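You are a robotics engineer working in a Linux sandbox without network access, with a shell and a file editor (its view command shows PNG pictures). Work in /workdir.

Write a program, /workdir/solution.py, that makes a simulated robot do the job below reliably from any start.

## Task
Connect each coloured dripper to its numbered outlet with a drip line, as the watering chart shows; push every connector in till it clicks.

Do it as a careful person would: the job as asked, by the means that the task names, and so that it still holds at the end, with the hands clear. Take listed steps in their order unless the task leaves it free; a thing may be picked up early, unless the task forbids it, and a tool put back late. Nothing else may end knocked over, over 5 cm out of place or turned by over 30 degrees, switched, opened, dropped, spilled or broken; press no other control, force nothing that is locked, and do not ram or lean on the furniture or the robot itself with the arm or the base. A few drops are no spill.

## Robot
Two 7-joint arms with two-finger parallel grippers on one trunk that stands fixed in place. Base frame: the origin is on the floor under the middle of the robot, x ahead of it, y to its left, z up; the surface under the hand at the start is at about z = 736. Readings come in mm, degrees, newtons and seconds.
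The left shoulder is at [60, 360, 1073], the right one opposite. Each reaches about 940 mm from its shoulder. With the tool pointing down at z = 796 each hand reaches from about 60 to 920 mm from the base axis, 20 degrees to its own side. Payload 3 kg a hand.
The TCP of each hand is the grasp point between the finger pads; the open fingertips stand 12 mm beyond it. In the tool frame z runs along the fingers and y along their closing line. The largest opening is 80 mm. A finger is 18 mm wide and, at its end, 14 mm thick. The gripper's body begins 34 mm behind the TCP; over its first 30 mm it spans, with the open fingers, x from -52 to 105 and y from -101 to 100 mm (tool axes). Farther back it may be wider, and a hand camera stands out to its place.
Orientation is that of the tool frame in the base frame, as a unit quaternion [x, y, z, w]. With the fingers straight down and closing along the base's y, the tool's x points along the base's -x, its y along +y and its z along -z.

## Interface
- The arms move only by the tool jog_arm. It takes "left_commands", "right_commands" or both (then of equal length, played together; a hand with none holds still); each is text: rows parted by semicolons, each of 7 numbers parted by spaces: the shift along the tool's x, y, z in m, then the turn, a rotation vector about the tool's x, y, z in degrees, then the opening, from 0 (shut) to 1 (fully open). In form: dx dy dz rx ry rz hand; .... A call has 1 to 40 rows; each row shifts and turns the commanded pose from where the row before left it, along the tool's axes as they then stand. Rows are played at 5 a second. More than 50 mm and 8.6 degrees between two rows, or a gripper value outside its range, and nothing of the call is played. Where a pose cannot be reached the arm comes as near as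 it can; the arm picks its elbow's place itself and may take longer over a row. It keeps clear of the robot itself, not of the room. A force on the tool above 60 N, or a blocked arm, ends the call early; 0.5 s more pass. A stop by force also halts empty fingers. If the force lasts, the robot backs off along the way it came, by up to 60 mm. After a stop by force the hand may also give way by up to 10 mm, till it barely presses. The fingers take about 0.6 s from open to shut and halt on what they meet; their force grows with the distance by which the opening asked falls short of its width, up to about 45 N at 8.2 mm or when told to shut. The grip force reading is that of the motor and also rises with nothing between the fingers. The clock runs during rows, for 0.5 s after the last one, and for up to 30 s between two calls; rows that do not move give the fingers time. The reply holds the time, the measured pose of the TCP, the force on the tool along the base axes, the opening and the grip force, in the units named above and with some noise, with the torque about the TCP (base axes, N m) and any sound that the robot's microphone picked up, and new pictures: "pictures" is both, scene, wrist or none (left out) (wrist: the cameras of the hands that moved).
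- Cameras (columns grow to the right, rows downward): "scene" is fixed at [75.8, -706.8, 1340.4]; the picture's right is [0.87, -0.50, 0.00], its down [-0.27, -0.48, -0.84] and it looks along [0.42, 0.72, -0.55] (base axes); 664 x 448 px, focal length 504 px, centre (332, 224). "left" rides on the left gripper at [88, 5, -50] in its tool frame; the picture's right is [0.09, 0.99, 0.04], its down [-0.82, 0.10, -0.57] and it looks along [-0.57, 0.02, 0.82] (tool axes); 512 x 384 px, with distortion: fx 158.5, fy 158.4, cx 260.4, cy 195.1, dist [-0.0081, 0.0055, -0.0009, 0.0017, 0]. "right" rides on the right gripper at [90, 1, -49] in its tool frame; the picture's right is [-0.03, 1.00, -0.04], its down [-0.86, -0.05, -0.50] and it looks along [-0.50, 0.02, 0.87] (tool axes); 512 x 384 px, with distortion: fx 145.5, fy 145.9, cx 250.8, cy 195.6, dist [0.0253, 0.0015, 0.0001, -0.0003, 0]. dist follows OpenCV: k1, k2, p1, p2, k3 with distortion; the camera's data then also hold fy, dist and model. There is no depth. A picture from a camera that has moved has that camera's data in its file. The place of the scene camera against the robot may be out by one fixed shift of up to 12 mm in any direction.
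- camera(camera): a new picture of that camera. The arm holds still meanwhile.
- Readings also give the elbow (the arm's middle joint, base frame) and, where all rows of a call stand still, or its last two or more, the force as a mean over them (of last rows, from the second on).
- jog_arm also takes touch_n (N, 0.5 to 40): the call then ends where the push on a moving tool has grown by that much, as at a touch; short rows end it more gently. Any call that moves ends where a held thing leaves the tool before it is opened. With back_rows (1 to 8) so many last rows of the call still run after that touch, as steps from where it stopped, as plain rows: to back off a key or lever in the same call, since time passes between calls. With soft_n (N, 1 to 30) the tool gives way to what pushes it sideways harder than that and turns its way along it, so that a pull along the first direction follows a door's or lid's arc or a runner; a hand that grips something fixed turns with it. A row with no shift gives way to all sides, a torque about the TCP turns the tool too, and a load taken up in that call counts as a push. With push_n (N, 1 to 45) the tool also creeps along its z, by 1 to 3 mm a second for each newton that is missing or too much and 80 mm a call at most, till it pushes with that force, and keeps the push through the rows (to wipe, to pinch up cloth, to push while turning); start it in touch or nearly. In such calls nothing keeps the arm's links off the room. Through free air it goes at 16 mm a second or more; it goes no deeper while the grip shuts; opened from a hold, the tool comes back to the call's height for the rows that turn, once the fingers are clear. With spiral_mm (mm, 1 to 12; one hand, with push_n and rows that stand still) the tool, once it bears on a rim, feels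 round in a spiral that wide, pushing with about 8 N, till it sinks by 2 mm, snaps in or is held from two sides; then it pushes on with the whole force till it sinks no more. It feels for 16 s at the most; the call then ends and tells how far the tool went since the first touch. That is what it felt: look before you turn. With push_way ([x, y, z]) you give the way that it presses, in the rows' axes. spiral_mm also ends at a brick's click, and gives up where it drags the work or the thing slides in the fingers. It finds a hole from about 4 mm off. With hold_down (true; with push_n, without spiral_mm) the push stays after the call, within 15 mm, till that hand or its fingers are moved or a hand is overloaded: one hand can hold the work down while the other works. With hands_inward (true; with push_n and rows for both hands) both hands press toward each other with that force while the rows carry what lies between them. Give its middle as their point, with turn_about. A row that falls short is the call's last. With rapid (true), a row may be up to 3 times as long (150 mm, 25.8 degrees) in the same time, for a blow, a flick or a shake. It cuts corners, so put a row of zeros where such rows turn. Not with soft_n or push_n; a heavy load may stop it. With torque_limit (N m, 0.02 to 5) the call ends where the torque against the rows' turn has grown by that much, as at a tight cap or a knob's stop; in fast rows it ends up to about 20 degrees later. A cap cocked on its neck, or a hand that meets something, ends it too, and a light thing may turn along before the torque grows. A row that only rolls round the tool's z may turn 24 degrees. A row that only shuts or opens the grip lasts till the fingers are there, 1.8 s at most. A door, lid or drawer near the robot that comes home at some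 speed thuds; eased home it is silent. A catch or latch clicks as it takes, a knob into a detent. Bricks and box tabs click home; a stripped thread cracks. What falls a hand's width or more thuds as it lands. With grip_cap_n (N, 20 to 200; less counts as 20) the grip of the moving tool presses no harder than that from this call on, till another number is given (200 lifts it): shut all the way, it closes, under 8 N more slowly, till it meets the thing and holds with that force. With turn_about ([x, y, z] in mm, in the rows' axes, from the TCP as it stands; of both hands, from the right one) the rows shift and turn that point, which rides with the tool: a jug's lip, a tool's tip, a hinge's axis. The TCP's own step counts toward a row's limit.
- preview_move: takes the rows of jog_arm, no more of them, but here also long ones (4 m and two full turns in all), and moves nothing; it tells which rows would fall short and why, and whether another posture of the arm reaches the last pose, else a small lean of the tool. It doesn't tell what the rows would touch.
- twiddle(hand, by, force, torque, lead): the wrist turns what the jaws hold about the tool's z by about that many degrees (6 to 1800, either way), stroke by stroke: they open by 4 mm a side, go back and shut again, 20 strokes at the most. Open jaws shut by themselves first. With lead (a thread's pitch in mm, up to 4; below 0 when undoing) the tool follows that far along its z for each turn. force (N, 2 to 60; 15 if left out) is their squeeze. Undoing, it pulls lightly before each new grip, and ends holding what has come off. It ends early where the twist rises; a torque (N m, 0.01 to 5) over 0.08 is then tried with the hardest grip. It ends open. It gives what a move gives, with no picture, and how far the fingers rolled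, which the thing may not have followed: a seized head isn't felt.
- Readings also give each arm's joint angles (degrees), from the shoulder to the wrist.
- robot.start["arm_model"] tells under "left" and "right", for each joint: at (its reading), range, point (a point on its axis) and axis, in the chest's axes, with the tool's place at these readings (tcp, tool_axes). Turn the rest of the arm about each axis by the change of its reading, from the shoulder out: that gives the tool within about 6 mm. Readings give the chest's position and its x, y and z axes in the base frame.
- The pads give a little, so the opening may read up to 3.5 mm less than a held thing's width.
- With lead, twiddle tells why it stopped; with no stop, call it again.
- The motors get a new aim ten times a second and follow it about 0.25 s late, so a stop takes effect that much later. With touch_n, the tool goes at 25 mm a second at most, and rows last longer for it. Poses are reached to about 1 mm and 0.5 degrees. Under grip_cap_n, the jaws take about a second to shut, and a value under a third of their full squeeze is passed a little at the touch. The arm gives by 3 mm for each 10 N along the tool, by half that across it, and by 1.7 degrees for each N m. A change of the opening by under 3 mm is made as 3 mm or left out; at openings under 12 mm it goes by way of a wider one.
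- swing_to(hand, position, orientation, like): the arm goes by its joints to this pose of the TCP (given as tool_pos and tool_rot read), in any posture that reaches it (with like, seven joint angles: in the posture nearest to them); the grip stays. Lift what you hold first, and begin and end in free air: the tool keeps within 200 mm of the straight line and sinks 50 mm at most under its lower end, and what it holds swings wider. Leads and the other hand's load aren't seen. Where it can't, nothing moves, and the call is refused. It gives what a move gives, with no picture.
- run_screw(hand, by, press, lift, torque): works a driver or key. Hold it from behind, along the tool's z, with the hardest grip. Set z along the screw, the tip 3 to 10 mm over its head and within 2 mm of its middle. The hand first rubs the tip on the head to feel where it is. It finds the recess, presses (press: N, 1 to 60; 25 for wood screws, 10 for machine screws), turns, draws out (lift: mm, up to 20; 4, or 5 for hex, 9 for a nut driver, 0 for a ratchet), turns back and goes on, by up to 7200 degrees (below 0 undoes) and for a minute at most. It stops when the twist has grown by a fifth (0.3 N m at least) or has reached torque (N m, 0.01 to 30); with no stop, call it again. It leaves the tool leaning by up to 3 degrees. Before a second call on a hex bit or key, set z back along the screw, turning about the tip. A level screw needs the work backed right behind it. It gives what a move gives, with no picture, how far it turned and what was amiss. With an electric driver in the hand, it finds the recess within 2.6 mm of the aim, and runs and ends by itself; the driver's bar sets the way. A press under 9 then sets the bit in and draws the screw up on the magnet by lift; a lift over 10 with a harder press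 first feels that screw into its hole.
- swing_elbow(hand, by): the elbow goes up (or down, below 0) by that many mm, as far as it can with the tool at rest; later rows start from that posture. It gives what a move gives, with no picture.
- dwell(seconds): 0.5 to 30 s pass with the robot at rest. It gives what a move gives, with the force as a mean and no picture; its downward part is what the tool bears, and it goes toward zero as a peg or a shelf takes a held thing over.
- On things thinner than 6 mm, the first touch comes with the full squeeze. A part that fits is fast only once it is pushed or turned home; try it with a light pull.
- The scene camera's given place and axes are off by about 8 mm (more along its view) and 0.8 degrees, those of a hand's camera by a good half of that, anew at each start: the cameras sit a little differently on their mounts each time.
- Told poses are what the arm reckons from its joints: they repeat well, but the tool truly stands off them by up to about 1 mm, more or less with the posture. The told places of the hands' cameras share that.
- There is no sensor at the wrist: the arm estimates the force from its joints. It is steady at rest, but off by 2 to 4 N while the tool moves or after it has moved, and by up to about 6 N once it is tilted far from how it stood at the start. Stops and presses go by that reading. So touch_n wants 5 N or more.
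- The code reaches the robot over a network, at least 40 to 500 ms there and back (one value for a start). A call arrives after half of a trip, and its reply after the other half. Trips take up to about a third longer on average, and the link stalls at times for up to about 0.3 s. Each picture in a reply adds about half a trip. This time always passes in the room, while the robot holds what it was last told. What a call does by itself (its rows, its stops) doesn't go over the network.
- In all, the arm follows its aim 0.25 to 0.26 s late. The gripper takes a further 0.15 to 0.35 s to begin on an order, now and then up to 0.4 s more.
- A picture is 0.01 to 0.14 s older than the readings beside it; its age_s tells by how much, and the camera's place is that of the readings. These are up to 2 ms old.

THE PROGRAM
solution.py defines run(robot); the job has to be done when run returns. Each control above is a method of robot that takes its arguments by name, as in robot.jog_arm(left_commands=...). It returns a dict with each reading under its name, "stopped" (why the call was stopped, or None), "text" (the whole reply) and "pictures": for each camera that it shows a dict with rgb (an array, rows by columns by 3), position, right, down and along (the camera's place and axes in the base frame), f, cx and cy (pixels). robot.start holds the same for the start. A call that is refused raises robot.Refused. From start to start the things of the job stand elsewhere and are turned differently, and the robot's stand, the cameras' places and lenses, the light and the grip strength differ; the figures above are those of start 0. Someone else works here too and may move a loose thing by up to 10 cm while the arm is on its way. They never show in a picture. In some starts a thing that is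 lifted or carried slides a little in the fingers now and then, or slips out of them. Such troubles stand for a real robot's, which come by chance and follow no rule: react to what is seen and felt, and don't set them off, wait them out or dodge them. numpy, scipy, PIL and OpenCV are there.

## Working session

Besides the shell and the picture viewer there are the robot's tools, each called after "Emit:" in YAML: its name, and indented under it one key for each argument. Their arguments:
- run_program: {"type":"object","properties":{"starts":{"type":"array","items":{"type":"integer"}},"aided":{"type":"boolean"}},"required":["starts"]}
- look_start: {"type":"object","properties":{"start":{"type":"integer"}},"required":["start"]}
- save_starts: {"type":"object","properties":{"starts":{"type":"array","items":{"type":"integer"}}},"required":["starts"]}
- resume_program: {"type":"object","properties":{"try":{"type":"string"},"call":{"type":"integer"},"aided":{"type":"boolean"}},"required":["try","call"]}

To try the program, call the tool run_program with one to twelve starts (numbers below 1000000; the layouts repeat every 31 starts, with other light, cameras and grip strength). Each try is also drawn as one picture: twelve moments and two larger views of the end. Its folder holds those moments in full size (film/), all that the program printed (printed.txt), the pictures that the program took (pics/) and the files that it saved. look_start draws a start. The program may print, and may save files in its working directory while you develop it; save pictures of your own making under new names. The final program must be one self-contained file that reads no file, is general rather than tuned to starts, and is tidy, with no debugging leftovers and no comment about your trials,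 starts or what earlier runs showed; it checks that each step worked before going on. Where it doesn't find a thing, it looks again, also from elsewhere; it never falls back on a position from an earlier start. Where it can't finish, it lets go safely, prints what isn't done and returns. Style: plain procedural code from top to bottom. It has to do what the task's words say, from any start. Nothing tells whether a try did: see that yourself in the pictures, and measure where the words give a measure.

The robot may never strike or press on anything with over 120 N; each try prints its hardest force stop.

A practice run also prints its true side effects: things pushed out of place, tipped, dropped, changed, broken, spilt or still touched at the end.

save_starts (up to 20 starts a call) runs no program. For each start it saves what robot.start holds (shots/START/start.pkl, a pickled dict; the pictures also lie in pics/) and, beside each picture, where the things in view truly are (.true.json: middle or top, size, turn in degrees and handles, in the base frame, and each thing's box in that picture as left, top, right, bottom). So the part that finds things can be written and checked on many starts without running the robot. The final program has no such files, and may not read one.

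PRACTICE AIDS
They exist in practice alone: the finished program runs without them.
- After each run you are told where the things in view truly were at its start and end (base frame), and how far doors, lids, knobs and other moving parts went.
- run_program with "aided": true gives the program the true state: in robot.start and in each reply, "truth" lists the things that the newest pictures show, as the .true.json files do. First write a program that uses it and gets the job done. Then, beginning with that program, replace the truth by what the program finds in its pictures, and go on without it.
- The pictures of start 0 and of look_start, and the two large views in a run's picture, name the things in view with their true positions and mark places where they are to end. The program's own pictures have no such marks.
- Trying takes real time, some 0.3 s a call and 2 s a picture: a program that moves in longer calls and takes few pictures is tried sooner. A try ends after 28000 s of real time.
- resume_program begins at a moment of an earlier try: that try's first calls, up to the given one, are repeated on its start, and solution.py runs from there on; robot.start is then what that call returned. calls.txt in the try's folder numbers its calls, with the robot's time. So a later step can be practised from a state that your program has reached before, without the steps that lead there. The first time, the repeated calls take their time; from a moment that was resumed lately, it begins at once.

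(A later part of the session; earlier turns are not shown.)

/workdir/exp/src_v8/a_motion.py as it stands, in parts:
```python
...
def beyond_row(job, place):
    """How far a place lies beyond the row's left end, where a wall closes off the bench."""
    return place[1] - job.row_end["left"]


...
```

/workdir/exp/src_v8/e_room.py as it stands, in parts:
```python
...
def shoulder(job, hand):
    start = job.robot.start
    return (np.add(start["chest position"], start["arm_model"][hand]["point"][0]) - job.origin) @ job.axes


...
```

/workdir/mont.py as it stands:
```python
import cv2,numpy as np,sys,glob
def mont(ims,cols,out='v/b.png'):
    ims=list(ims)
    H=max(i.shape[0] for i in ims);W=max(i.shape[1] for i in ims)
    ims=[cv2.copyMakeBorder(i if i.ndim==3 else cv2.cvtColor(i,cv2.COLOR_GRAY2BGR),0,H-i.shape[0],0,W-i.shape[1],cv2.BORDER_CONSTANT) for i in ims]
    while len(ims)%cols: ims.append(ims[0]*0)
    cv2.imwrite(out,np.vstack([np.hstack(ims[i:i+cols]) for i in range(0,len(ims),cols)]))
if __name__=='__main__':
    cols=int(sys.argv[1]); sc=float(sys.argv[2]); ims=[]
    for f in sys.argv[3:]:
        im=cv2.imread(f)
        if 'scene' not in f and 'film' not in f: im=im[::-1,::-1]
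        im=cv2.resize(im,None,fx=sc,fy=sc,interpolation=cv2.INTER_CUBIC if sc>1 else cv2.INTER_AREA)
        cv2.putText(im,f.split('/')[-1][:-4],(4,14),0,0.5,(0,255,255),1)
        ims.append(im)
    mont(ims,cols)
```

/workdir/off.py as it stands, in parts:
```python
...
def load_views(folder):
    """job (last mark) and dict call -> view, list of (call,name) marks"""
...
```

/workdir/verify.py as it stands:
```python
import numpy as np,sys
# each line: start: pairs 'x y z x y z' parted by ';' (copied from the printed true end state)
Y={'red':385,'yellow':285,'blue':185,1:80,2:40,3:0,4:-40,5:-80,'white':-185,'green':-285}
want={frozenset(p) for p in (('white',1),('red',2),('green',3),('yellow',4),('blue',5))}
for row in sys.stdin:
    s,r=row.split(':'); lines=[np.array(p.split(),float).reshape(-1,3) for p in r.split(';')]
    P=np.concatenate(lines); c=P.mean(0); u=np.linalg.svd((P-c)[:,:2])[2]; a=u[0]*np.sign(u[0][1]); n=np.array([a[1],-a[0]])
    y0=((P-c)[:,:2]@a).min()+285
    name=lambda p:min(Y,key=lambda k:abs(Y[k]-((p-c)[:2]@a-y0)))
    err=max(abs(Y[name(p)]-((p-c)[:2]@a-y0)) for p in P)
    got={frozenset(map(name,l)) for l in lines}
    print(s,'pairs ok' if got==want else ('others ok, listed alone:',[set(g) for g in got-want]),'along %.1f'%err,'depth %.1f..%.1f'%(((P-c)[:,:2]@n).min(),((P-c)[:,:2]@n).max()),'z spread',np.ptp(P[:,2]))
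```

View /tmp/edge.png

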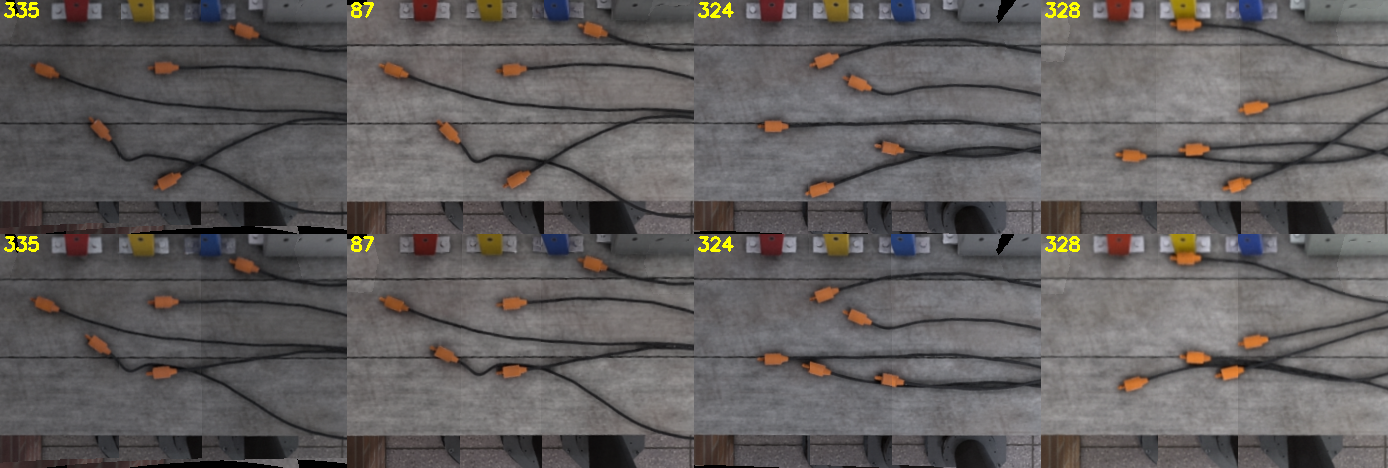

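```bash
cd /workdir && cat exp/elbow.py | head -20; python3 - <<'EOF'
exec(open('off.py').read())
for f in ['runs/041_start335','runs/041_start87','runs/038_start335']+sorted(glob.glob('runs/032_*')):
    job,V,marks,R=load_views(f)
    E=[(int(beyond_row(job,(np.array(r['left_elbow'])-job.origin)@job.axes)),n,[w for w in r['who'] if w not in('move','play')][-3:],r['left_elbow']) for n,r in enumerate(R) if 'left_elbow' in r]
    print(f,'shoulder',int(beyond_row(job,shoulder(SimpleNamespace(robot=SimpleNamespace(start=R[0]),origin=job.origin,axes=job.axes),'left'))),'start',E[0][0],sorted(E)[::-1][:(4 if '041_start335' in f else 1)])
EOF
```

```text
def _run(robot):
    job = SimpleNamespace(robot=robot, reading=dict(robot.start, pictures={}), origin=np.array([509.1897261874201, -31.632987552562113, 738.5487718728173]), axes=np.array([[0.9997429306159633, -0.02267317100463569, 0.0], [0.02267317100463569, 0.9997429306159632, 0.0], [0.0, 0.0, 1.0]]),
        aim={h: read_pose(robot.start, h) for h in HANDS}, opening=dict.fromkeys(HANDS, 20), clicks=0,limit={'left':460,'right':-630})
    h='left'
    def E():
        return int(((np.array(job.reading['left_elbow'])-job.origin)@job.axes)[1])
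    def go(p): move(job,{h:[p]},step=15,turn=6); return E()
    def up(): raise_elbow(job,h); return 'u%d'%E()
    for y in (385,285):
      for var in ('plain','raise','r+','r-','r+small','ahead'):
        unwind(job,h)
        move(job,{h:[easy(job,h,LANE,186,104)]}); raise_elbow(job,h)
        o=[go(easy(job,h,LANE+30*(var=='ahead'),y-100*(var=='ahead'),104))]
        if var[0:2] in ('r+','r-'): o+=[go(at(-55,y,100,0,18,{'r+':15,'r-':-15,'r+small':7}[var]))]
        o+=[go(at(-49,y,83,0,18))]
        if var=='raise': o+=[up()]
        if E()<510:
            o+=[go(at(-38,y,68,0,19))]
runs/041_start335 shoulder 10 start -5 [(120, 17, ['run', 'park', 'withdraw'], [56.9, 471.0, 1379.8]), (96, 18, ['run', 'park', 'withdraw'], [98.0, 451.1, 1384.1]), (74, 16, ['run', 'read_chart', 'look_from'], [102.0, 429.8, 1389.1]), (61, 59, ['clear_edge', 'park', 'raise_elbow'], [75.1, 413.9, 1395.0])]
runs/041_start87 shoulder 7 start 5 [(82, 17, ['run', 'park', 'withdraw'], [42.9, 434.1, 1391.1])]
runs/038_start335 shoulder 9 start -6 [(123, 17, ['run', 'park', 'withdraw'], [58.9, 475.1, 1379.1])]
runs/032_start103 shoulder -60 start -46 [(63, 159, ['insert', 'let_go', 'set_fingers'], [207.1, 507.9, 1324.1])]
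runs/032_start113 shoulder 46 start 25 [(121, 374, ['connect', 'connect_once', 'park'], [58.0, 435.0, 1390.9])]
runs/032_start127 shoulder 15 start 0 [(122, 419, ['connect', 'connect_once', 'park'], [34.0, 467.0, 1379.8])]
runs/032_start143 shoulder -26 start -23 [(94, 213, ['connect', 'connect_once', 'park'], [18.8, 475.1, 1376.0])]
runs/032_start151 shoulder 37 start 7 [(44, 238, ['take', 'survey', 'look_down'], [262.0, 341.0, 1329.1])]
runs/032_start79 shoulder -14 start -22 [(-10, 6, ['run', 'calibrate', 'look_from'], [204.0, 347.9, 1365.9])]
runs/032_start96 shoulder 18 start -1 [(128, 539, ['connect', 'connect_once', 'park'], [33.1, 469.9, 1379.2])]
runs/032_start97 shoulder 21 start 16 [(153, 415, ['connect', 'connect_once', 'park'], [6.0, 488.0, 1369.0])]
```

```bash
cd /workdir && python3 final.py && cp solution.py exp/final_v3.py && cp -r src exp/src_v9 && grep -n "trace\|mark(\|truth\|open(" solution.py; sed -n '/^def imperilled/,/^# ----/p' solution.py
```

```text
1686 lines; long: [] []
def imperilled(job, connector):
    """Tell whether an end points at the front edge from close by, and its line lies across another."""
    if connector.axis[0] > 0 or connector.centre[0] + 40 * connector.axis[0] > FRONT_EDGE + 25:
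        return False
    points, own = surveyed_bench(job), line_behind(job.views, connector)
    gaps = length(points[clutter(job, job.views, points)[0]][:, None] - own)
    beside = gaps.min(1)[gaps.argmin(1) < len(own) - 1]
    return np.sum((8 < beside) & (beside < 20)) > 80


def shove_inward(job, hand, connector):
    """Push an end away from the front edge with shut fingers."""
    x, y, _ = connector.centre - 6 * connector.axis
    pitch = min(roomy_pitch(job, hand, x - 30), 0)
    start, end = (at(s, y, tip_drop(pitch) + 2, 0, pitch) for s in (x - 30, FRONT_EDGE + 85))
    if touch_down(job, hand, start) < 5:
        move(job, {hand: [end]}, step=5, touch_n=10)
    move(job, {hand: [shifted(tool_pose(job, hand), [-3, 0, 25])]}, step=15)
    withdraw(job, hand)


def clear_edge(job):
    """Secure any left end that would be swept off the bench when the line under it is lifted."""
    for _ in range(3):
        job.views = look_down(job, "left", [(-150, y) for y in np.linspace(job.row_end["left"], 140, 3)])
        found = find_connectors(job, job.views, (FRONT_EDGE - 35, LANE), (60, job.limit["left"]))
        exposed = [connector for connector in found if imperilled(job, connector)]
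        if not exposed:
            break
        with contextlib.suppress(Mishap):
            shove_inward(job, "left", min(exposed, key=lambda c: c.centre[0]))
    park(job, "left")


# ---------------------------------------------------------------- plugging in
```

Emit:
run_program:
  starts: [386,387,388,389,390,391,392,393,394,395,396,397]

```text
start 386: the program ran to its end; ended at 1509 s after 561 calls; force stops 0; side effects: none; picture: runs/042_start386/film.png
truly, at the start (base frame, mm): drip line middle [481.0, 27.0, 739.0]; line connector middle [483.0, 293.0, 744.0], turned 8.0 degrees; line connector middle [404.0, -227.0, 744.0], turned 156.0 degrees; drip line middle [491.0, -87.0, 741.0]; line connector middle [529.0, 177.0, 745.0], turned -39.0 degrees; line connector middle [440.0, -347.0, 744.0], turned 155.0 degrees; drip line middle [540.0, 82.0, 740.0]; line connector middle [590.0, 347.0, 744.0], turned 170.0 degrees; line connector middle [449.0, -170.0, 745.0], turned -44.0 degrees; drip line middle [566.0, -48.0, 739.0]; line connector middle [631.0, 210.0, 744.0], turned -34.0 degrees; line connector middle [506.0, -310.0, 744.0], turned 174.0 degrees; drip line middle [650.0, -12.0, 739.0]; line connector middle [667.0, 252.0, 744.0], turned 15.0 degrees; line connector middle [610.0, -276.0, 744.0], turned -175.0 degrees; potted aster middle [759.0, -252.0, 838.0], turned -55.0 degrees
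truly, at the end (base frame, mm): drip line middle [593.0, 163.0, 752.0]; line connector middle [734.0, 325.0, 776.0], turned -98.0 degrees; line connector middle [677.0, -15.0, 776.0], turned 82.0 degrees; drip line middle [535.0, -92.0, 752.0]; line connector middle [639.0, -237.0, 776.0], turned -30.0 degrees; line connector middle [683.0, 25.0, 776.0], turned -106.0 degrees; drip line middle [551.0, 10.0, 753.0]; line connector middle [701.0, 128.0, 776.0], turned -99.0 degrees; line connector middle [657.0, -133.0, 776.0], turned 82.0 degrees; drip line middle [573.0, 75.0, 754.0]; line connector middle [717.0, 227.0, 776.0], turned -99.0 degrees; line connector middle [664.0, -94.0, 776.0], turned -100.0 degrees; drip line middle [522.0, -178.0, 754.0]; line connector middle [624.0, -335.0, 776.0], turned 75.0 degrees; line connector middle [670.0, -55.0, 776.0], turned -100.0 degrees; baby pumpkin middle [439.0, -756.0, 755.0], turned -99.0 degrees
All five drippers are connected.

start 387: the program ran to its end; ended at 1322 s after 581 calls; force stops 0; side effects: none; picture: runs/042_start387/film.png
truly, at the start (base frame, mm): drip line middle [387.0, 195.0, 739.0]; line connector middle [457.0, 449.0, 743.0], turned 2.0 degrees; line connector middle [334.0, -61.0, 743.0], turned -172.0 degrees; drip line middle [387.0, 148.0, 738.0]; line connector middle [399.0, 417.0, 743.0], turned -7.0 degrees; line connector middle [413.0, -120.0, 743.0], turned -173.0 degrees; drip line middle [489.0, 210.0, 738.0]; line connector middle [470.0, 475.0, 743.0], turned -4.0 degrees; line connector middle [433.0, -35.0, 743.0], turned 142.0 degrees; drip line middle [529.0, 84.0, 738.0]; line connector middle [534.0, 351.0, 743.0], turned -20.0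 degrees; line connector middle [468.0, -168.0, 743.0], turned 144.0 degrees; drip line middle [550.0, 153.0, 738.0]; line connector middle [533.0, 419.0, 743.0], turned -2.0 degrees; line connector middle [559.0, -116.0, 743.0], turned -176.0 degrees; potted aster middle [684.0, -112.0, 837.0], turned -131.0 degrees
truly, at the end (base frame, mm): drip line middle [439.0, 170.0, 752.0]; line connector middle [553.0, 340.0, 775.0], turned -87.0 degrees; line connector middle [562.0, 15.0, 775.0], turned -94.0 degrees; drip line middle [440.0, -94.0, 753.0]; line connector middle [570.0, -230.0, 775.0], turned 92.0 degrees; line connector middle [561.0, 55.0, 775.0], turned 95.0 degrees; drip line middle [432.0, 99.0, 751.0]; line connector middle [556.0, 240.0, 775.0], turned -88.0 degrees; line connector middle [564.0, -25.0, 775.0], turned -93.0 degrees; drip line middle [442.0, 256.0, 750.0]; line connector middle [550.0, 440.0, 775.0], turned -87.0 degrees; line connector middle [560.0, 95.0, 775.0], turned -91.0 degrees; drip line middle [439.0, -21.0, 752.0]; line connector middle [567.0, -130.0, 775.0], turned -85.0 degrees; line connector middle [558.0, 135.0, 775.0], turned -93.0 degrees; potted aster middle [651.0, 449.0, 822.0], turned -130.0 degrees
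All five drippers are connected.

start 388: the program ran to its end; ended at 1384 s after 561 calls; force stops 0; side effects: none; picture: runs/042_start388/film.png
truly, at the start (base frame, mm): drip line middle [364.0, 201.0, 735.0]; line connector middle [278.0, 453.0, 740.0], turned 19.0 degrees; line connector middle [368.0, -57.0, 740.0], turned 157.0 degrees; drip line middle [502.0, -56.0, 736.0]; line connector middle [494.0, 215.0, 740.0], turned 0.0 degrees; line connector middle [503.0, -325.0, 740.0], turned 177.0 degrees; drip line middle [430.0, 113.0, 735.0]; line connector middle [391.0, 380.0, 740.0], turned 5.0 degrees; line connector middle [449.0, -156.0, 740.0], turned 178.0 degrees; drip line middle [483.0, -6.0, 740.0]; line connector middle [522.0, 223.0, 742.0], turned -67.0 degrees; line connector middle [541.0, -259.0, 741.0], turned -6.0 degrees; drip line middle [469.0, 179.0, 735.0]; line connector middle [418.0, 438.0, 740.0], turned 23.0 degrees; line connector middle [438.0, -85.0, 740.0], turned 166.0 degrees; potted aster middle [705.0, -101.0, 834.0], turned -63.0 degrees
truly, at the end (base frame, mm): drip line middle [421.0, 153.0, 748.0]; line connector middle [508.0, 336.0, 772.0], turned -79.0 degrees; line connector middle [565.0, 16.0, 772.0], turned -84.0 degrees; drip line middle [444.0, -27.0, 749.0]; line connector middle [591.0, -127.0, 772.0], turned 97.0 degrees; line connector middle [544.0, 134.0, 772.0], turned -84.0 degrees; drip line middle [411.0, 238.0, 748.0]; line connector middle [491.0, 434.0, 772.0], turned -78.0 degrees; line connector middle [551.0, 95.0, 772.0], turned -83.0 degrees; drip line middle [461.0, -109.0, 751.0]; line connector middle [608.0, -225.0, 773.0], turned -79.0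 degrees; line connector middle [558.0, 55.0, 772.0], turned -79.0 degrees; drip line middle [423.0, 83.0, 749.0]; line connector middle [526.0, 238.0, 772.0], turned -79.0 degrees; line connector middle [572.0, -23.0, 772.0], turned -92.0 degrees; baby pumpkin middle [575.0, -683.0, 752.0], turned -80.0 degrees
All five drippers are connected.

start 389: the program ran to its end; ended at 1343 s after 558 calls; force stops 0; side effects: none; picture: runs/042_start389/film.png
truly, at the start (base frame, mm): drip line middle [355.0, 68.0, 749.0]; line connector middle [475.0, 294.0, 755.0], turned -60.0 degrees; line connector middle [335.0, -194.0, 755.0], turned -161.0 degrees; drip line middle [445.0, -89.0, 749.0]; line connector middle [451.0, 174.0, 755.0], turned -12.0 degrees; line connector middle [357.0, -334.0, 755.0], turned 146.0 degrees; drip line middle [560.0, -41.0, 750.0]; line connector middle [520.0, 217.0, 755.0], turned 28.0 degrees; line connector middle [533.0, -308.0, 755.0], turned 172.0 degrees; drip line middle [551.0, -116.0, 751.0]; line connector middle [539.0, 136.0, 755.0], turned 19.0 degrees; line connector middle [419.0, -328.0, 755.0], turned 129.0 degrees; drip line middle [561.0, 55.0, 749.0]; line connector middle [622.0, 318.0, 755.0], turned -12.0 degrees; line connector middle [494.0, -207.0, 755.0], turned 166.0 degrees; potted aster middle [673.0, -256.0, 849.0], turned -64.0 degrees
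truly, at the end (base frame, mm): drip line middle [460.0, -11.0, 763.0]; line connector middle [603.0, 114.0, 787.0], turned -96.0 degrees; line connector middle [573.0, -150.0, 787.0], turned -98.0 degrees; drip line middle [493.0, 147.0, 762.0]; line connector middle [587.0, -31.0, 787.0], turned -100.0 degrees; drip line middle [448.0, -115.0, 764.0]; line connector middle [562.0, -254.0, 787.0], turned 85.0 degrees; line connector middle [591.0, 9.0, 786.0], turned 114.0 degrees; drip line middle [442.0, -202.0, 764.0]; line connector middle [551.0, -354.0, 787.0], turned 92.0 degrees; line connector middle [582.0, -71.0, 787.0], turned -96.0 degrees; drip line middle [478.0, 58.0, 763.0]; line connector middle [614.0, 213.0, 787.0], turned -95.0 degrees; line connector middle [578.0, -110.0, 787.0], turned -97.0 degrees; potted aster middle [738.0, 311.0, 834.0], turned -86.0 degrees; baby pumpkin middle [389.0, -783.0, 765.0], turned -96.0 degrees
All five drippers are connected.

start 390: the program ran to its end; ended at 1278 s after 547 calls; force stops 0; side effects: none; picture: runs/042_start390/film.png
truly, at the start (base frame, mm): drip line middle [405.0, 21.0, 735.0]; line connector middle [432.0, 287.0, 739.0], turned -11.0 degrees; line connector middle [453.0, -237.0, 743.0], turned -159.0 degrees; drip line middle [425.0, -119.0, 735.0]; line connector middle [367.0, 135.0, 739.0], turned 6.0 degrees; line connector middle [366.0, -356.0, 739.0], turned 153.0 degrees; drip line middle [384.0, -72.0, 734.0]; line connector middle [428.0, 193.0, 739.0], turned 174.0 degrees; line connector middle [330.0, -336.0, 739.0], turned -5.0 degrees; drip line middle [488.0, -170.0, 734.0]; line connector middle [478.0, 96.0, 739.0], turned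 4.0 degrees; line connector middle [408.0, -406.0, 739.0], turned 130.0 degrees; drip line middle [546.0, -75.0, 734.0]; line connector middle [614.0, 182.0, 739.0], turned -7.0 degrees; line connector middle [536.0, -337.0, 739.0], turned -169.0 degrees; potted aster middle [661.0, -289.0, 833.0], turned -104.0 degrees
truly, at the end (base frame, mm): drip line middle [453.0, -45.0, 747.0]; line connector middle [598.0, 84.0, 771.0], turned -96.0 degrees; line connector middle [565.0, -179.0, 771.0], turned 155.0 degrees; drip line middle [472.0, 37.0, 748.0]; line connector middle [610.0, 183.0, 771.0], turned -96.0 degrees; line connector middle [569.0, -140.0, 771.0], turned -99.0 degrees; drip line middle [489.0, 114.0, 746.0]; line connector middle [580.0, -60.0, 771.0], turned 84.0 degrees; drip line middle [440.0, -140.0, 748.0]; line connector middle [551.0, -284.0, 771.0], turned 82.0 degrees; line connector middle [584.0, -20.0, 771.0], turned 92.0 degrees; drip line middle [432.0, -228.0, 749.0]; line connector middle [538.0, -383.0, 771.0], turned 112.0 degrees; line connector middle [574.0, -100.0, 771.0], turned -98.0 degrees; potted aster middle [728.0, 272.0, 818.0], turned -81.0 degrees; baby pumpkin middle [370.0, -810.0, 750.0], turned -97.0 degrees
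All five drippers are connected.

start 391: the program ran to its end; ended at 1490 s after 629 calls; force stops 0; side effects: none; picture: runs/042_start391/film.png
truly, at the start (base frame, mm): drip line middle [304.0, 144.0, 737.0]; line connector middle [274.0, 406.0, 742.0], turned -11.0 degrees; line connector middle [372.0, -116.0, 742.0], turned -171.0 degrees; drip line middle [388.0, 1.0, 737.0]; line connector middle [344.0, 268.0, 742.0], turned 10.0 degrees; line connector middle [426.0, -266.0, 742.0], turned -172.0 degrees; drip line middle [390.0, 219.0, 737.0]; line connector middle [303.0, 465.0, 742.0], turned 44.0 degrees; line connector middle [423.0, -47.0, 742.0], turned -170.0 degrees; drip line middle [433.0, 40.0, 737.0]; line connector middle [419.0, 309.0, 742.0], turned -172.0 degrees; line connector middle [433.0, -229.0, 742.0], turned 3.0 degrees; drip line middle [483.0, 128.0, 737.0]; line connector middle [479.0, 394.0, 742.0], turned 24.0 degrees; line connector middle [520.0, -133.0, 742.0], turned -154.0 degrees; potted aster middle [690.0, -68.0, 836.0], turned -103.0 degrees
truly, at the end (base frame, mm): drip line middle [397.0, 271.0, 750.0]; line connector middle [541.0, 130.0, 774.0], turned -82.0 degrees; drip line middle [409.0, 183.0, 752.0]; line connector middle [493.0, 371.0, 774.0], turned -78.0 degrees; line connector middle [556.0, 52.0, 774.0], turned -80.0 degrees; drip line middle [413.0, 113.0, 751.0]; line connector middle [512.0, 273.0, 774.0], turned -77.0 degrees; line connector middle [564.0, 12.0, 774.0], turned -83.0 degrees; drip line middle [453.0, -75.0, 753.0]; line connector middle [603.0, -189.0, 775.0], turned 157.0 degrees; line connector middle [548.0, 91.0, 774.0], turned -79.0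 degrees; drip line middle [433.0, 11.0, 752.0]; line connector middle [584.0, -91.0, 774.0], turned -75.0 degrees; line connector middle [532.0, 170.0, 774.0], turned -84.0 degrees; potted aster middle [572.0, 492.0, 821.0], turned -44.0 degrees; baby pumpkin middle [579.0, -647.0, 752.0], turned -79.0 degrees
yellow: a connector is out of reach
All five drippers are connected.

start 392: the program ran to its end; ended at 1553 s after 665 calls; force stops 1, the hardest at 60 N; side effects: none; picture: runs/042_start392/film.png
truly, at the start (base frame, mm): drip line middle [284.0, 43.0, 739.0]; line connector middle [293.0, 311.0, 744.0], turned 16.0 degrees; line connector middle [277.0, -222.0, 744.0], turned -159.0 degrees; drip line middle [443.0, -210.0, 761.0]; line connector middle [589.0, -112.0, 795.0], turned 54.0 degrees; line connector middle [405.0, -453.0, 744.0], turned -5.0 degrees; drip line middle [445.0, 112.0, 739.0]; line connector middle [397.0, 378.0, 744.0], turned 8.0 degrees; line connector middle [472.0, -155.0, 744.0], turned 178.0 degrees; drip line middle [411.0, -112.0, 740.0]; line connector middle [332.0, 146.0, 744.0], turned 23.0 degrees; line connector middle [471.0, -375.0, 744.0], turned -167.0 degrees; drip line middle [461.0, 57.0, 742.0]; line connector middle [475.0, 325.0, 744.0], turned -3.0 degrees; line connector middle [388.0, -196.0, 745.0], turned 153.0 degrees; potted aster middle [603.0, -247.0, 838.0], turned -113.0 degrees
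truly, at the end (base frame, mm): drip line middle [361.0, -215.0, 754.0]; line connector middle [488.0, -353.0, 776.0], turned -88.0 degrees; line connector middle [485.0, -68.0, 776.0], turned -90.0 degrees; drip line middle [371.0, 142.0, 751.0]; line connector middle [481.0, 317.0, 776.0], turned 91.0 degrees; line connector middle [485.0, -28.0, 776.0], turned 91.0 degrees; drip line middle [358.0, -30.0, 752.0]; line connector middle [483.0, 117.0, 776.0], turned -88.0 degrees; line connector middle [486.0, -148.0, 776.0], turned 92.0 degrees; drip line middle [366.0, 51.0, 751.0]; line connector middle [482.0, 217.0, 776.0], turned -87.0 degrees; line connector middle [486.0, -108.0, 776.0], turned 96.0 degrees; drip line middle [358.0, -132.0, 753.0]; line connector middle [487.0, -253.0, 776.0], turned 91.0 degrees; line connector middle [484.0, 12.0, 776.0], turned 91.0 degrees; potted aster middle [604.0, 324.0, 823.0], turned -132.0 degrees
red: a connector is out of reach
yellow: the fingers did not get down beside the connector
yellow: the fingers did not get down beside the connector
All five drippers are connected.

start 393: the program ran to its end; ended at 1723 s after 750 calls; force stops 0; side effects: none; picture: runs/042_start393/film.png
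truly, at the start (base frame, mm): drip line middle [440.0, 77.0, 747.0]; line connector middle [537.0, 311.0, 751.0], turned -61.0 degrees; line connector middle [394.0, -188.0, 752.0], turned -172.0 degrees; drip line middle [478.0, -32.0, 749.0]; line connector middle [513.0, 211.0, 752.0], turned -155.0 degrees; line connector middle [364.0, -261.0, 752.0], turned -10.0 degrees; drip line middle [525.0, 81.0, 746.0]; line connector middle [586.0, 345.0, 751.0], turned -13.0 degrees; line connector middle [460.0, -181.0, 751.0], turned 166.0 degrees; drip line middle [567.0, -30.0, 746.0]; line connector middle [605.0, 234.0, 751.0], turned 5.0 degrees; line connector middle [530.0, -295.0, 751.0], turned -177.0 degrees; drip line middle [645.0, 85.0, 746.0]; line connector middle [671.0, 351.0, 751.0], turned -22.0 degrees; line connector middle [590.0, -178.0, 751.0], turned 159.0 degrees; potted aster middle [676.0, -354.0, 831.0], turned -114.0 degrees
truly, at the end (base frame, mm): drip line middle [499.0, -89.0, 761.0]; line connector middle [596.0, -235.0, 783.0], turned -100.0 degrees; line connector middle [653.0, 24.0, 783.0], turned -107.0 degrees; drip line middle [548.0, 86.0, 758.0]; line connector middle [698.0, 224.0, 783.0], turned 74.0 degrees; line connector middle [626.0, -93.0, 783.0], turned 81.0 degrees; drip line middle [571.0, 170.0, 759.0]; line connector middle [720.0, 321.0, 783.0], turned -102.0 degrees; line connector middle [645.0, -15.0, 783.0], turned -105.0 degrees; drip line middle [524.0, 11.0, 760.0]; line connector middle [619.0, -133.0, 784.0], turned 78.0 degrees; line connector middle [676.0, 126.0, 783.0], turned 77.0 degrees; drip line middle [483.0, -167.0, 764.0]; line connector middle [574.0, -333.0, 783.0], turned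 -103.0 degrees; line connector middle [636.0, -54.0, 783.0], turned -101.0 degrees; potted aster middle [828.0, 302.0, 830.0], turned -127.0 degrees
blue: a hand could not bring its connector where it should go
All five drippers are connected.

start 394: the program ran to its end; ended at 1620 s after 663 calls; force stops 0; side effects: none; picture: runs/042_start394/film.png
truly, at the start (base frame, mm): drip line middle [393.0, 230.0, 749.0]; line connector middle [517.0, 415.0, 754.0], turned -75.0 degrees; line connector middle [413.0, -23.0, 754.0], turned -172.0 degrees; drip line middle [498.0, -116.0, 750.0]; line connector middle [607.0, 124.0, 755.0], turned -11.0 degrees; line connector middle [465.0, -377.0, 755.0], turned -172.0 degrees; drip line middle [455.0, 24.0, 749.0]; line connector middle [439.0, 290.0, 754.0], turned -3.0 degrees; line connector middle [397.0, -229.0, 754.0], turned 142.0 degrees; drip line middle [534.0, -23.0, 750.0]; line connector middle [619.0, 231.0, 754.0], turned -27.0 degrees; line connector middle [512.0, -288.0, 754.0], turned -171.0 degrees; drip line middle [552.0, 50.0, 749.0]; line connector middle [541.0, 319.0, 754.0], turned -5.0 degrees; line connector middle [547.0, -218.0, 754.0], turned 175.0 degrees; potted aster middle [661.0, -237.0, 849.0], turned -70.0 degrees
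truly, at the end (base frame, mm): drip line middle [512.0, 189.0, 762.0]; line connector middle [655.0, 341.0, 786.0], turned -100.0 degrees; line connector middle [593.0, 2.0, 786.0], turned -105.0 degrees; drip line middle [490.0, 99.0, 762.0]; line connector middle [636.0, 243.0, 786.0], turned -100.0 degrees; line connector middle [578.0, -77.0, 786.0], turned -102.0 degrees; drip line middle [435.0, -162.0, 764.0]; line connector middle [534.0, -318.0, 787.0], turned 119.0 degrees; line connector middle [585.0, -38.0, 787.0], turned -98.0 degrees; drip line middle [468.0, 23.0, 763.0]; line connector middle [619.0, 144.0, 786.0], turned -100.0 degrees; line connector middle [571.0, -117.0, 786.0], turned -104.0 degrees; drip line middle [450.0, -67.0, 763.0]; line connector middle [552.0, -220.0, 787.0], turned 83.0 degrees; line connector middle [600.0, 41.0, 786.0], turned -105.0 degrees; potted aster middle [763.0, 327.0, 833.0], turned -103.0 degrees
All five drippers are connected.

start 395: the program ran to its end; ended at 2384 s after 1019 calls; force stops 1, the hardest at 62 N; side effects: none; picture: runs/042_start395/film.png
truly, at the start (base frame, mm): drip line middle [367.0, 49.0, 737.0]; line connector middle [352.0, 320.0, 742.0], turned 3.0 degrees; line connector middle [377.0, -221.0, 742.0], turned -178.0 degrees; drip line middle [406.0, -159.0, 738.0]; line connector middle [337.0, 100.0, 742.0], turned 13.0 degrees; line connector middle [420.0, -425.0, 742.0], turned 176.0 degrees; drip line middle [434.0, -24.0, 738.0]; line connector middle [384.0, 235.0, 742.0], turned 8.0 degrees; line connector middle [393.0, -269.0, 743.0], turned 163.0 degrees; drip line middle [483.0, -53.0, 737.0]; line connector middle [477.0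, 203.0, 742.0], turned -35.0 degrees; line connector middle [543.0, -314.0, 742.0], turned -173.0 degrees; drip line middle [527.0, 0.0, 737.0]; line connector middle [491.0, 266.0, 742.0], turned 21.0 degrees; line connector middle [549.0, -270.0, 742.0], turned -174.0 degrees; potted aster middle [686.0, -205.0, 836.0], turned -61.0 degrees
truly, at the end (base frame, mm): drip line middle [426.0, 167.0, 749.0]; line connector middle [527.0, 348.0, 774.0], turned -84.0 degrees; line connector middle [553.0, 4.0, 774.0], turned -92.0 degrees; drip line middle [424.0, 1.0, 751.0]; line connector middle [542.0, 149.0, 774.0], turned -85.0 degrees; line connector middle [562.0, -116.0, 774.0], turned -87.0 degrees; drip line middle [428.0, 76.0, 751.0]; line connector middle [535.0, 248.0, 774.0], turned -84.0 degrees; line connector middle [559.0, -76.0, 774.0], turned -87.0 degrees; drip line middle [441.0, -189.0, 753.0]; line connector middle [576.0, -320.0, 775.0], turned -102.0 degrees; line connector middle [555.0, -36.0, 774.0], turned -86.0 degrees; drip line middle [432.0, -101.0, 751.0]; line connector middle [569.0, -220.0, 774.0], turned 92.0 degrees; line connector middle [549.0, 44.0, 774.0], turned -129.0 degrees; potted aster middle [635.0, 355.0, 821.0], turned -143.0 degrees
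yellow: a connector is out of reach
blue: a connector is out of reach
blue: the fingers did not get down beside the connector
All five drippers are connected.

start 396: the program ran to its end; ended at 1277 s after 530 calls; force stops 0; side effects: none; picture: runs/042_start396/film.png
truly, at the start (base frame, mm): drip line middle [407.0, 127.0, 751.0]; line connector middle [534.0, 364.0, 755.0], turned -25.0 degrees; line connector middle [303.0, -120.0, 755.0], turned 167.0 degrees; drip line middle [374.0, -42.0, 750.0]; line connector middle [409.0, 226.0, 755.0], turned -7.0 degrees; line connector middle [333.0, -309.0, 755.0], turned 171.0 degrees; drip line middle [457.0, 78.0, 751.0]; line connector middle [468.0, 348.0, 756.0], turned -1.0 degrees; line connector middle [447.0, -191.0, 755.0], turned 175.0 degrees; drip line middle [479.0, -136.0, 750.0]; line connector middle [552.0, 121.0, 755.0], turned -13.0 degrees; line connector middle [351.0, -370.0, 755.0], turned 145.0 degrees; drip line middle [520.0, -24.0, 751.0]; line connector middle [530.0, 246.0, 755.0], turned -5.0 degrees; line connector middle [493.0, -291.0, 755.0], turned 157.0 degrees; potted aster middle [689.0, 216.0, 835.0], turned -138.0 degrees
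truly, at the end (base frame, mm): drip line middle [408.0, -190.0, 765.0]; line connector middle [517.0, -340.0, 788.0], turned 83.0 degrees; line connector middle [549.0, -57.0, 788.0], turned 86.0 degrees; drip line middle [461.0, 158.0, 763.0]; line connector middle [595.0, 326.0, 788.0], turned -96.0 degrees; line connector middle [554.0, -17.0, 787.0], turned -100.0 degrees; drip line middle [428.0, -5.0, 764.0]; line connector middle [571.0, 127.0, 787.0], turned -96.0 degrees; line connector middle [541.0, -136.0, 788.0], turned 86.0 degrees; drip line middle [446.0, 72.0, 764.0]; line connector middle [583.0, 227.0, 787.0], turned -95.0 degrees; line connector middle [545.0, -96.0, 788.0], turned -98.0 degrees; drip line middle [416.0, -99.0, 765.0]; line connector middle [528.0, -240.0, 788.0], turned 81.0 degrees; line connector middle [559.0, 23.0, 787.0], turned -103.0 degrees; potted aster middle [706.0, 326.0, 835.0], turned -173.0 degrees
All five drippers are connected.

start 397: the program ran to its end; ended at 1264 s after 529 calls; force stops 0; side effects: none; picture: runs/042_start397/film.png
truly, at the start (base frame, mm): drip line middle [327.0, 109.0, 735.0]; line connector middle [390.0, 353.0, 742.0], turned -61.0 degrees; line connector middle [353.0, -144.0, 741.0], turned -151.0 degrees; drip line middle [410.0, 0.0, 737.0]; line connector middle [318.0, 243.0, 742.0], turned 13.0 degrees; line connector middle [404.0, -263.0, 741.0], turned 166.0 degrees; drip line middle [443.0, 177.0, 736.0]; line connector middle [463.0, 445.0, 741.0], turned -14.0 degrees; line connector middle [450.0, -93.0, 741.0], turned 179.0 degrees; drip line middle [565.0, -113.0, 736.0]; line connector middle [554.0, 155.0, 741.0], turned -9.0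 degrees; line connector middle [565.0, -381.0, 741.0], turned 170.0 degrees; drip line middle [489.0, 0.0, 736.0]; line connector middle [485.0, 270.0, 741.0], turned 5.0 degrees; line connector middle [467.0, -269.0, 741.0], turned 177.0 degrees; potted aster middle [715.0, -145.0, 835.0], turned -88.0 degrees
truly, at the end (base frame, mm): drip line middle [445.0, 48.0, 749.0]; line connector middle [554.0, 206.0, 773.0], turned -74.0 degrees; line connector middle [584.0, -58.0, 773.0], turned -86.0 degrees; drip line middle [440.0, 219.0, 749.0]; line connector middle [532.0, 404.0, 773.0], turned -80.0 degrees; line connector middle [571.0, 62.0, 773.0], turned 98.0 degrees; drip line middle [446.0, 124.0, 750.0]; line connector middle [543.0, 305.0, 773.0], turned -82.0 degrees; line connector middle [580.0, -18.0, 773.0], turned -90.0 degrees; drip line middle [467.0, -139.0, 751.0]; line connector middle [607.0, -262.0, 774.0], turned 107.0 degrees; line connector middle [575.0, 21.0, 773.0], turned -84.0 degrees; drip line middle [455.0, -52.0, 751.0]; line connector middle [596.0, -162.0, 773.0], turned 84.0 degrees; line connector middle [566.0, 101.0, 773.0], turned -89.0 degrees; potted aster middle [654.0, 425.0, 820.0], turned -120.0 degrees
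All five drippers are connected.
```

```bash
cd /workdir && python3 verify.py <<'EOF'
386:734 325 776 677 -15 776;639 -237 776 683 25 776;701 128 776 657 -133 776;717 227 776 664 -94 776;624 -335 776 670 -55 776
387:553 340 775 562 15 775;570 -230 775 561 55 775;556 240 775 564 -25 775;550 440 775 560 95 775;567 -130 775 558 135 775
388:508 336 772 565 16 772;591 -127 772 544 134 772;491 434 772 551 95 772;608 -225 773 558 55 772;526 238 772 572 -23 772
389:603 114 787 573 -150 787;587 -31 787;562 -254 787 591 9 786;551 -354 787 582 -71 787;614 213 787 578 -110 787
390:598 84 771 565 -179 771;610 183 771 569 -140 771;580 -60 771;551 -284 771 584 -20 771;538 -383 771 574 -100 771
391:541 130 774;493 371 774 556 52 774;512 273 774 564 12 774;603 -189 775 548 91 774;584 -91 774 532 170 774
392:488 -353 776 485 -68 776;481 317 776 485 -28 776;483 117 776 486 -148 776;482 217 776 486 -108 776;487 -253 776 484 12 776
393:596 -235 783 653 24 783;698 224 783 626 -93 783;720 321 783 645 -15 783;619 -133 784 676 126 783;574 -333 783 636 -54 783
394:655 341 786 593 2 786;636 243 786 578 -77 786;534 -318 787 585 -38 787;619 144 786 571 -117 786;552 -220 787 600 41 786
395:527 348 774 553 4 774;542 149 774 562 -116 774;535 248 774 559 -76 774;576 -320 775 555 -36 774;569 -220 774 549 44 774
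396:517 -340 788 549 -57 788;595 326 788 554 -17 787;571 127 787 541 -136 788;583 227 787 545 -96 788;528 -240 788 559 23 787
397:554 206 773 584 -58 773;532 404 773 571 62 773;543 305 773 580 -18 773;607 -262 774 575 21 773;596 -162 773 566 101 773
EOF
python3 - <<'EOF'
import cv2,glob,numpy as np
ims=[]
for s in (389,390,391,392,395,397):
    im=cv2.imread(sorted(glob.glob(f'runs/042_start{s}/film/*'))[-1])[60:400,110:600].copy(); cv2.putText(im,str(s),(4,20),0,.7,(0,255,255),2); ims.append(im)
cv2.imwrite('/tmp/ends.png',np.vstack([np.hstack(ims[:3]),np.hstack(ims[3:])]))
EOF
```

```text
386 pairs ok along 1.2 depth -0.7..0.6 z spread 0.0
387 pairs ok along 0.3 depth -0.9..0.4 z spread 0.0
388 pairs ok along 0.7 depth -0.2..0.4 z spread 1.0
389 ('others ok, listed alone:', [{2}]) along 0.9 depth -0.5..0.3 z spread 1.0
390 ('others ok, listed alone:', [{2}]) along 0.9 depth -0.5..0.7 z spread 0.0
391 ('others ok, listed alone:', [{2}]) along 1.0 depth -0.5..0.6 z spread 1.0
392 pairs ok along 0.0 depth -0.3..0.5 z spread 0.0
393 pairs ok along 0.8 depth -1.3..0.6 z spread 1.0
394 pairs ok along 0.6 depth -0.8..0.3 z spread 1.0
395 pairs ok along 0.5 depth -0.6..0.6 z spread 1.0
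396 pairs ok along 0.8 depth -0.7..0.6 z spread 1.0
397 pairs ok along 1.0 depth -0.3..0.4 z spread 1.0
```

View /tmp/ends.png

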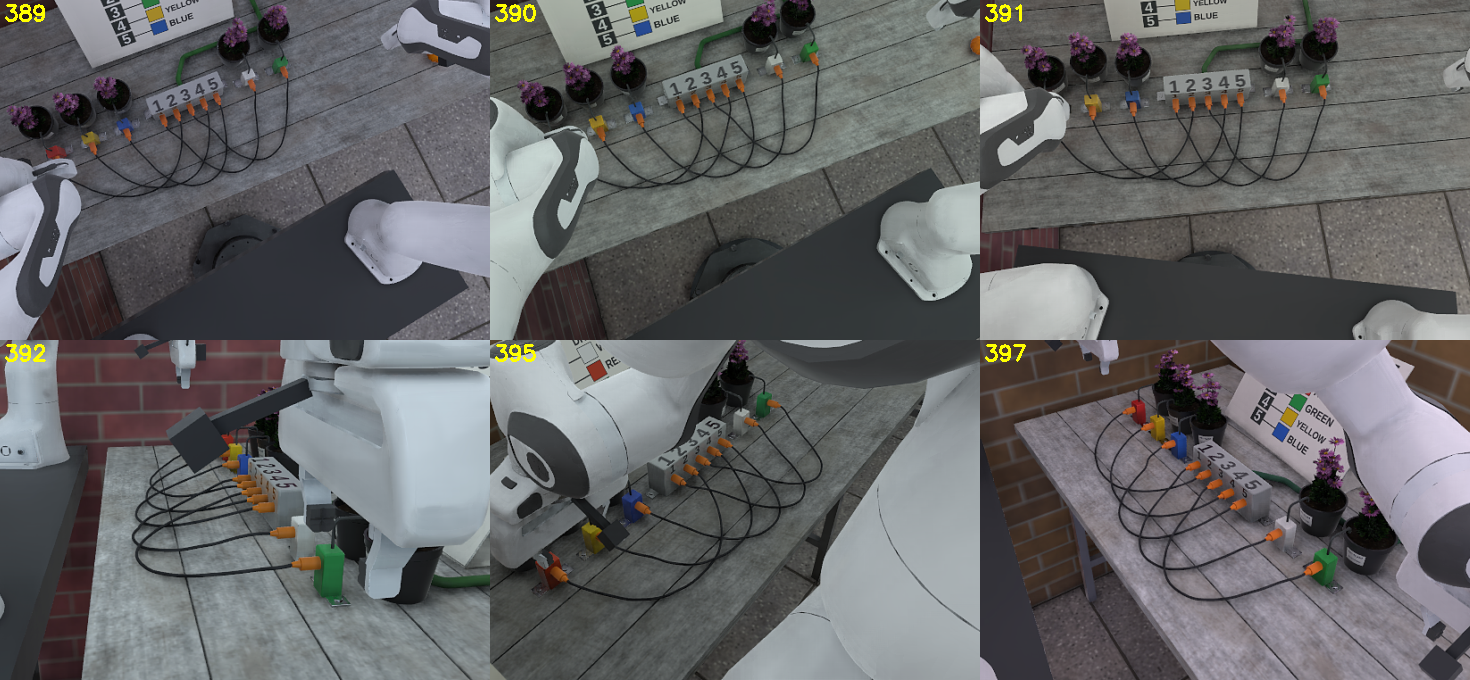

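```bash
cd /workdir && cmp solution.py exp/final_v3.py && echo same && wc solution.py && cat verify.py && ls
```

```text
same
 1685 10206 78123 solution.py
import numpy as np,sys
# each line: start: pairs 'x y z x y z' parted by ';' (copied from the printed true end state)
Y={'red':385,'yellow':285,'blue':185,1:80,2:40,3:0,4:-40,5:-80,'white':-185,'green':-285}
want={frozenset(p) for p in (('white',1),('red',2),('green',3),('yellow',4),('blue',5))}
for row in sys.stdin:
    s,r=row.split(':'); lines=[np.array(p.split(),float).reshape(-1,3) for p in r.split(';')]
    P=np.concatenate(lines); c=P.mean(0); u=np.linalg.svd((P-c)[:,:2])[2]; a=u[0]*np.sign(u[0][1]); n=np.array([a[1],-a[0]])
    y0=((P-c)[:,:2]@a).min()+285
    name=lambda p:min(Y,key=lambda k:abs(Y[k]-((p-c)[:2]@a-y0)))
    err=max(abs(Y[name(p)]-((p-c)[:2]@a-y0)) for p in P)
    got={frozenset(map(name,l)) for l in lines}
    print(s,'pairs ok' if got==want else ('others ok, listed alone:',[set(g) for g in got-want]),'along %.1f'%err,'depth %.1f..%.1f'%(((P-c)[:,:2]@n).min(),((P-c)[:,:2]@n).max()),'z spread',np.ptp(P[:,2]))
build.sh
c0r.npy
calls.py
chartset.py
chartstat.py
charttest.py
chartview.py
check.py
ed.py
edgetest.py
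elb.py
exp
final.py
flat.py
frames.pkl
inh.py
inh2.py
inh3.py
inhand.pkl
kin.py
layouts.py
mont.py
off.py
pics
pushstat.py
runs
shots
showlog.py
solution.py
src
start0
t1.py
t10.py
t11.py
t12.py
t13.py
t14.py
t2.py
t3.py
t4.py
t5.py
t6.py
t7.py
t8.py
t9.py
tr.py
tt.sh
uw.pkl
uw.py
uw2.py
uw3.py
v
verify.py
vis.py
```

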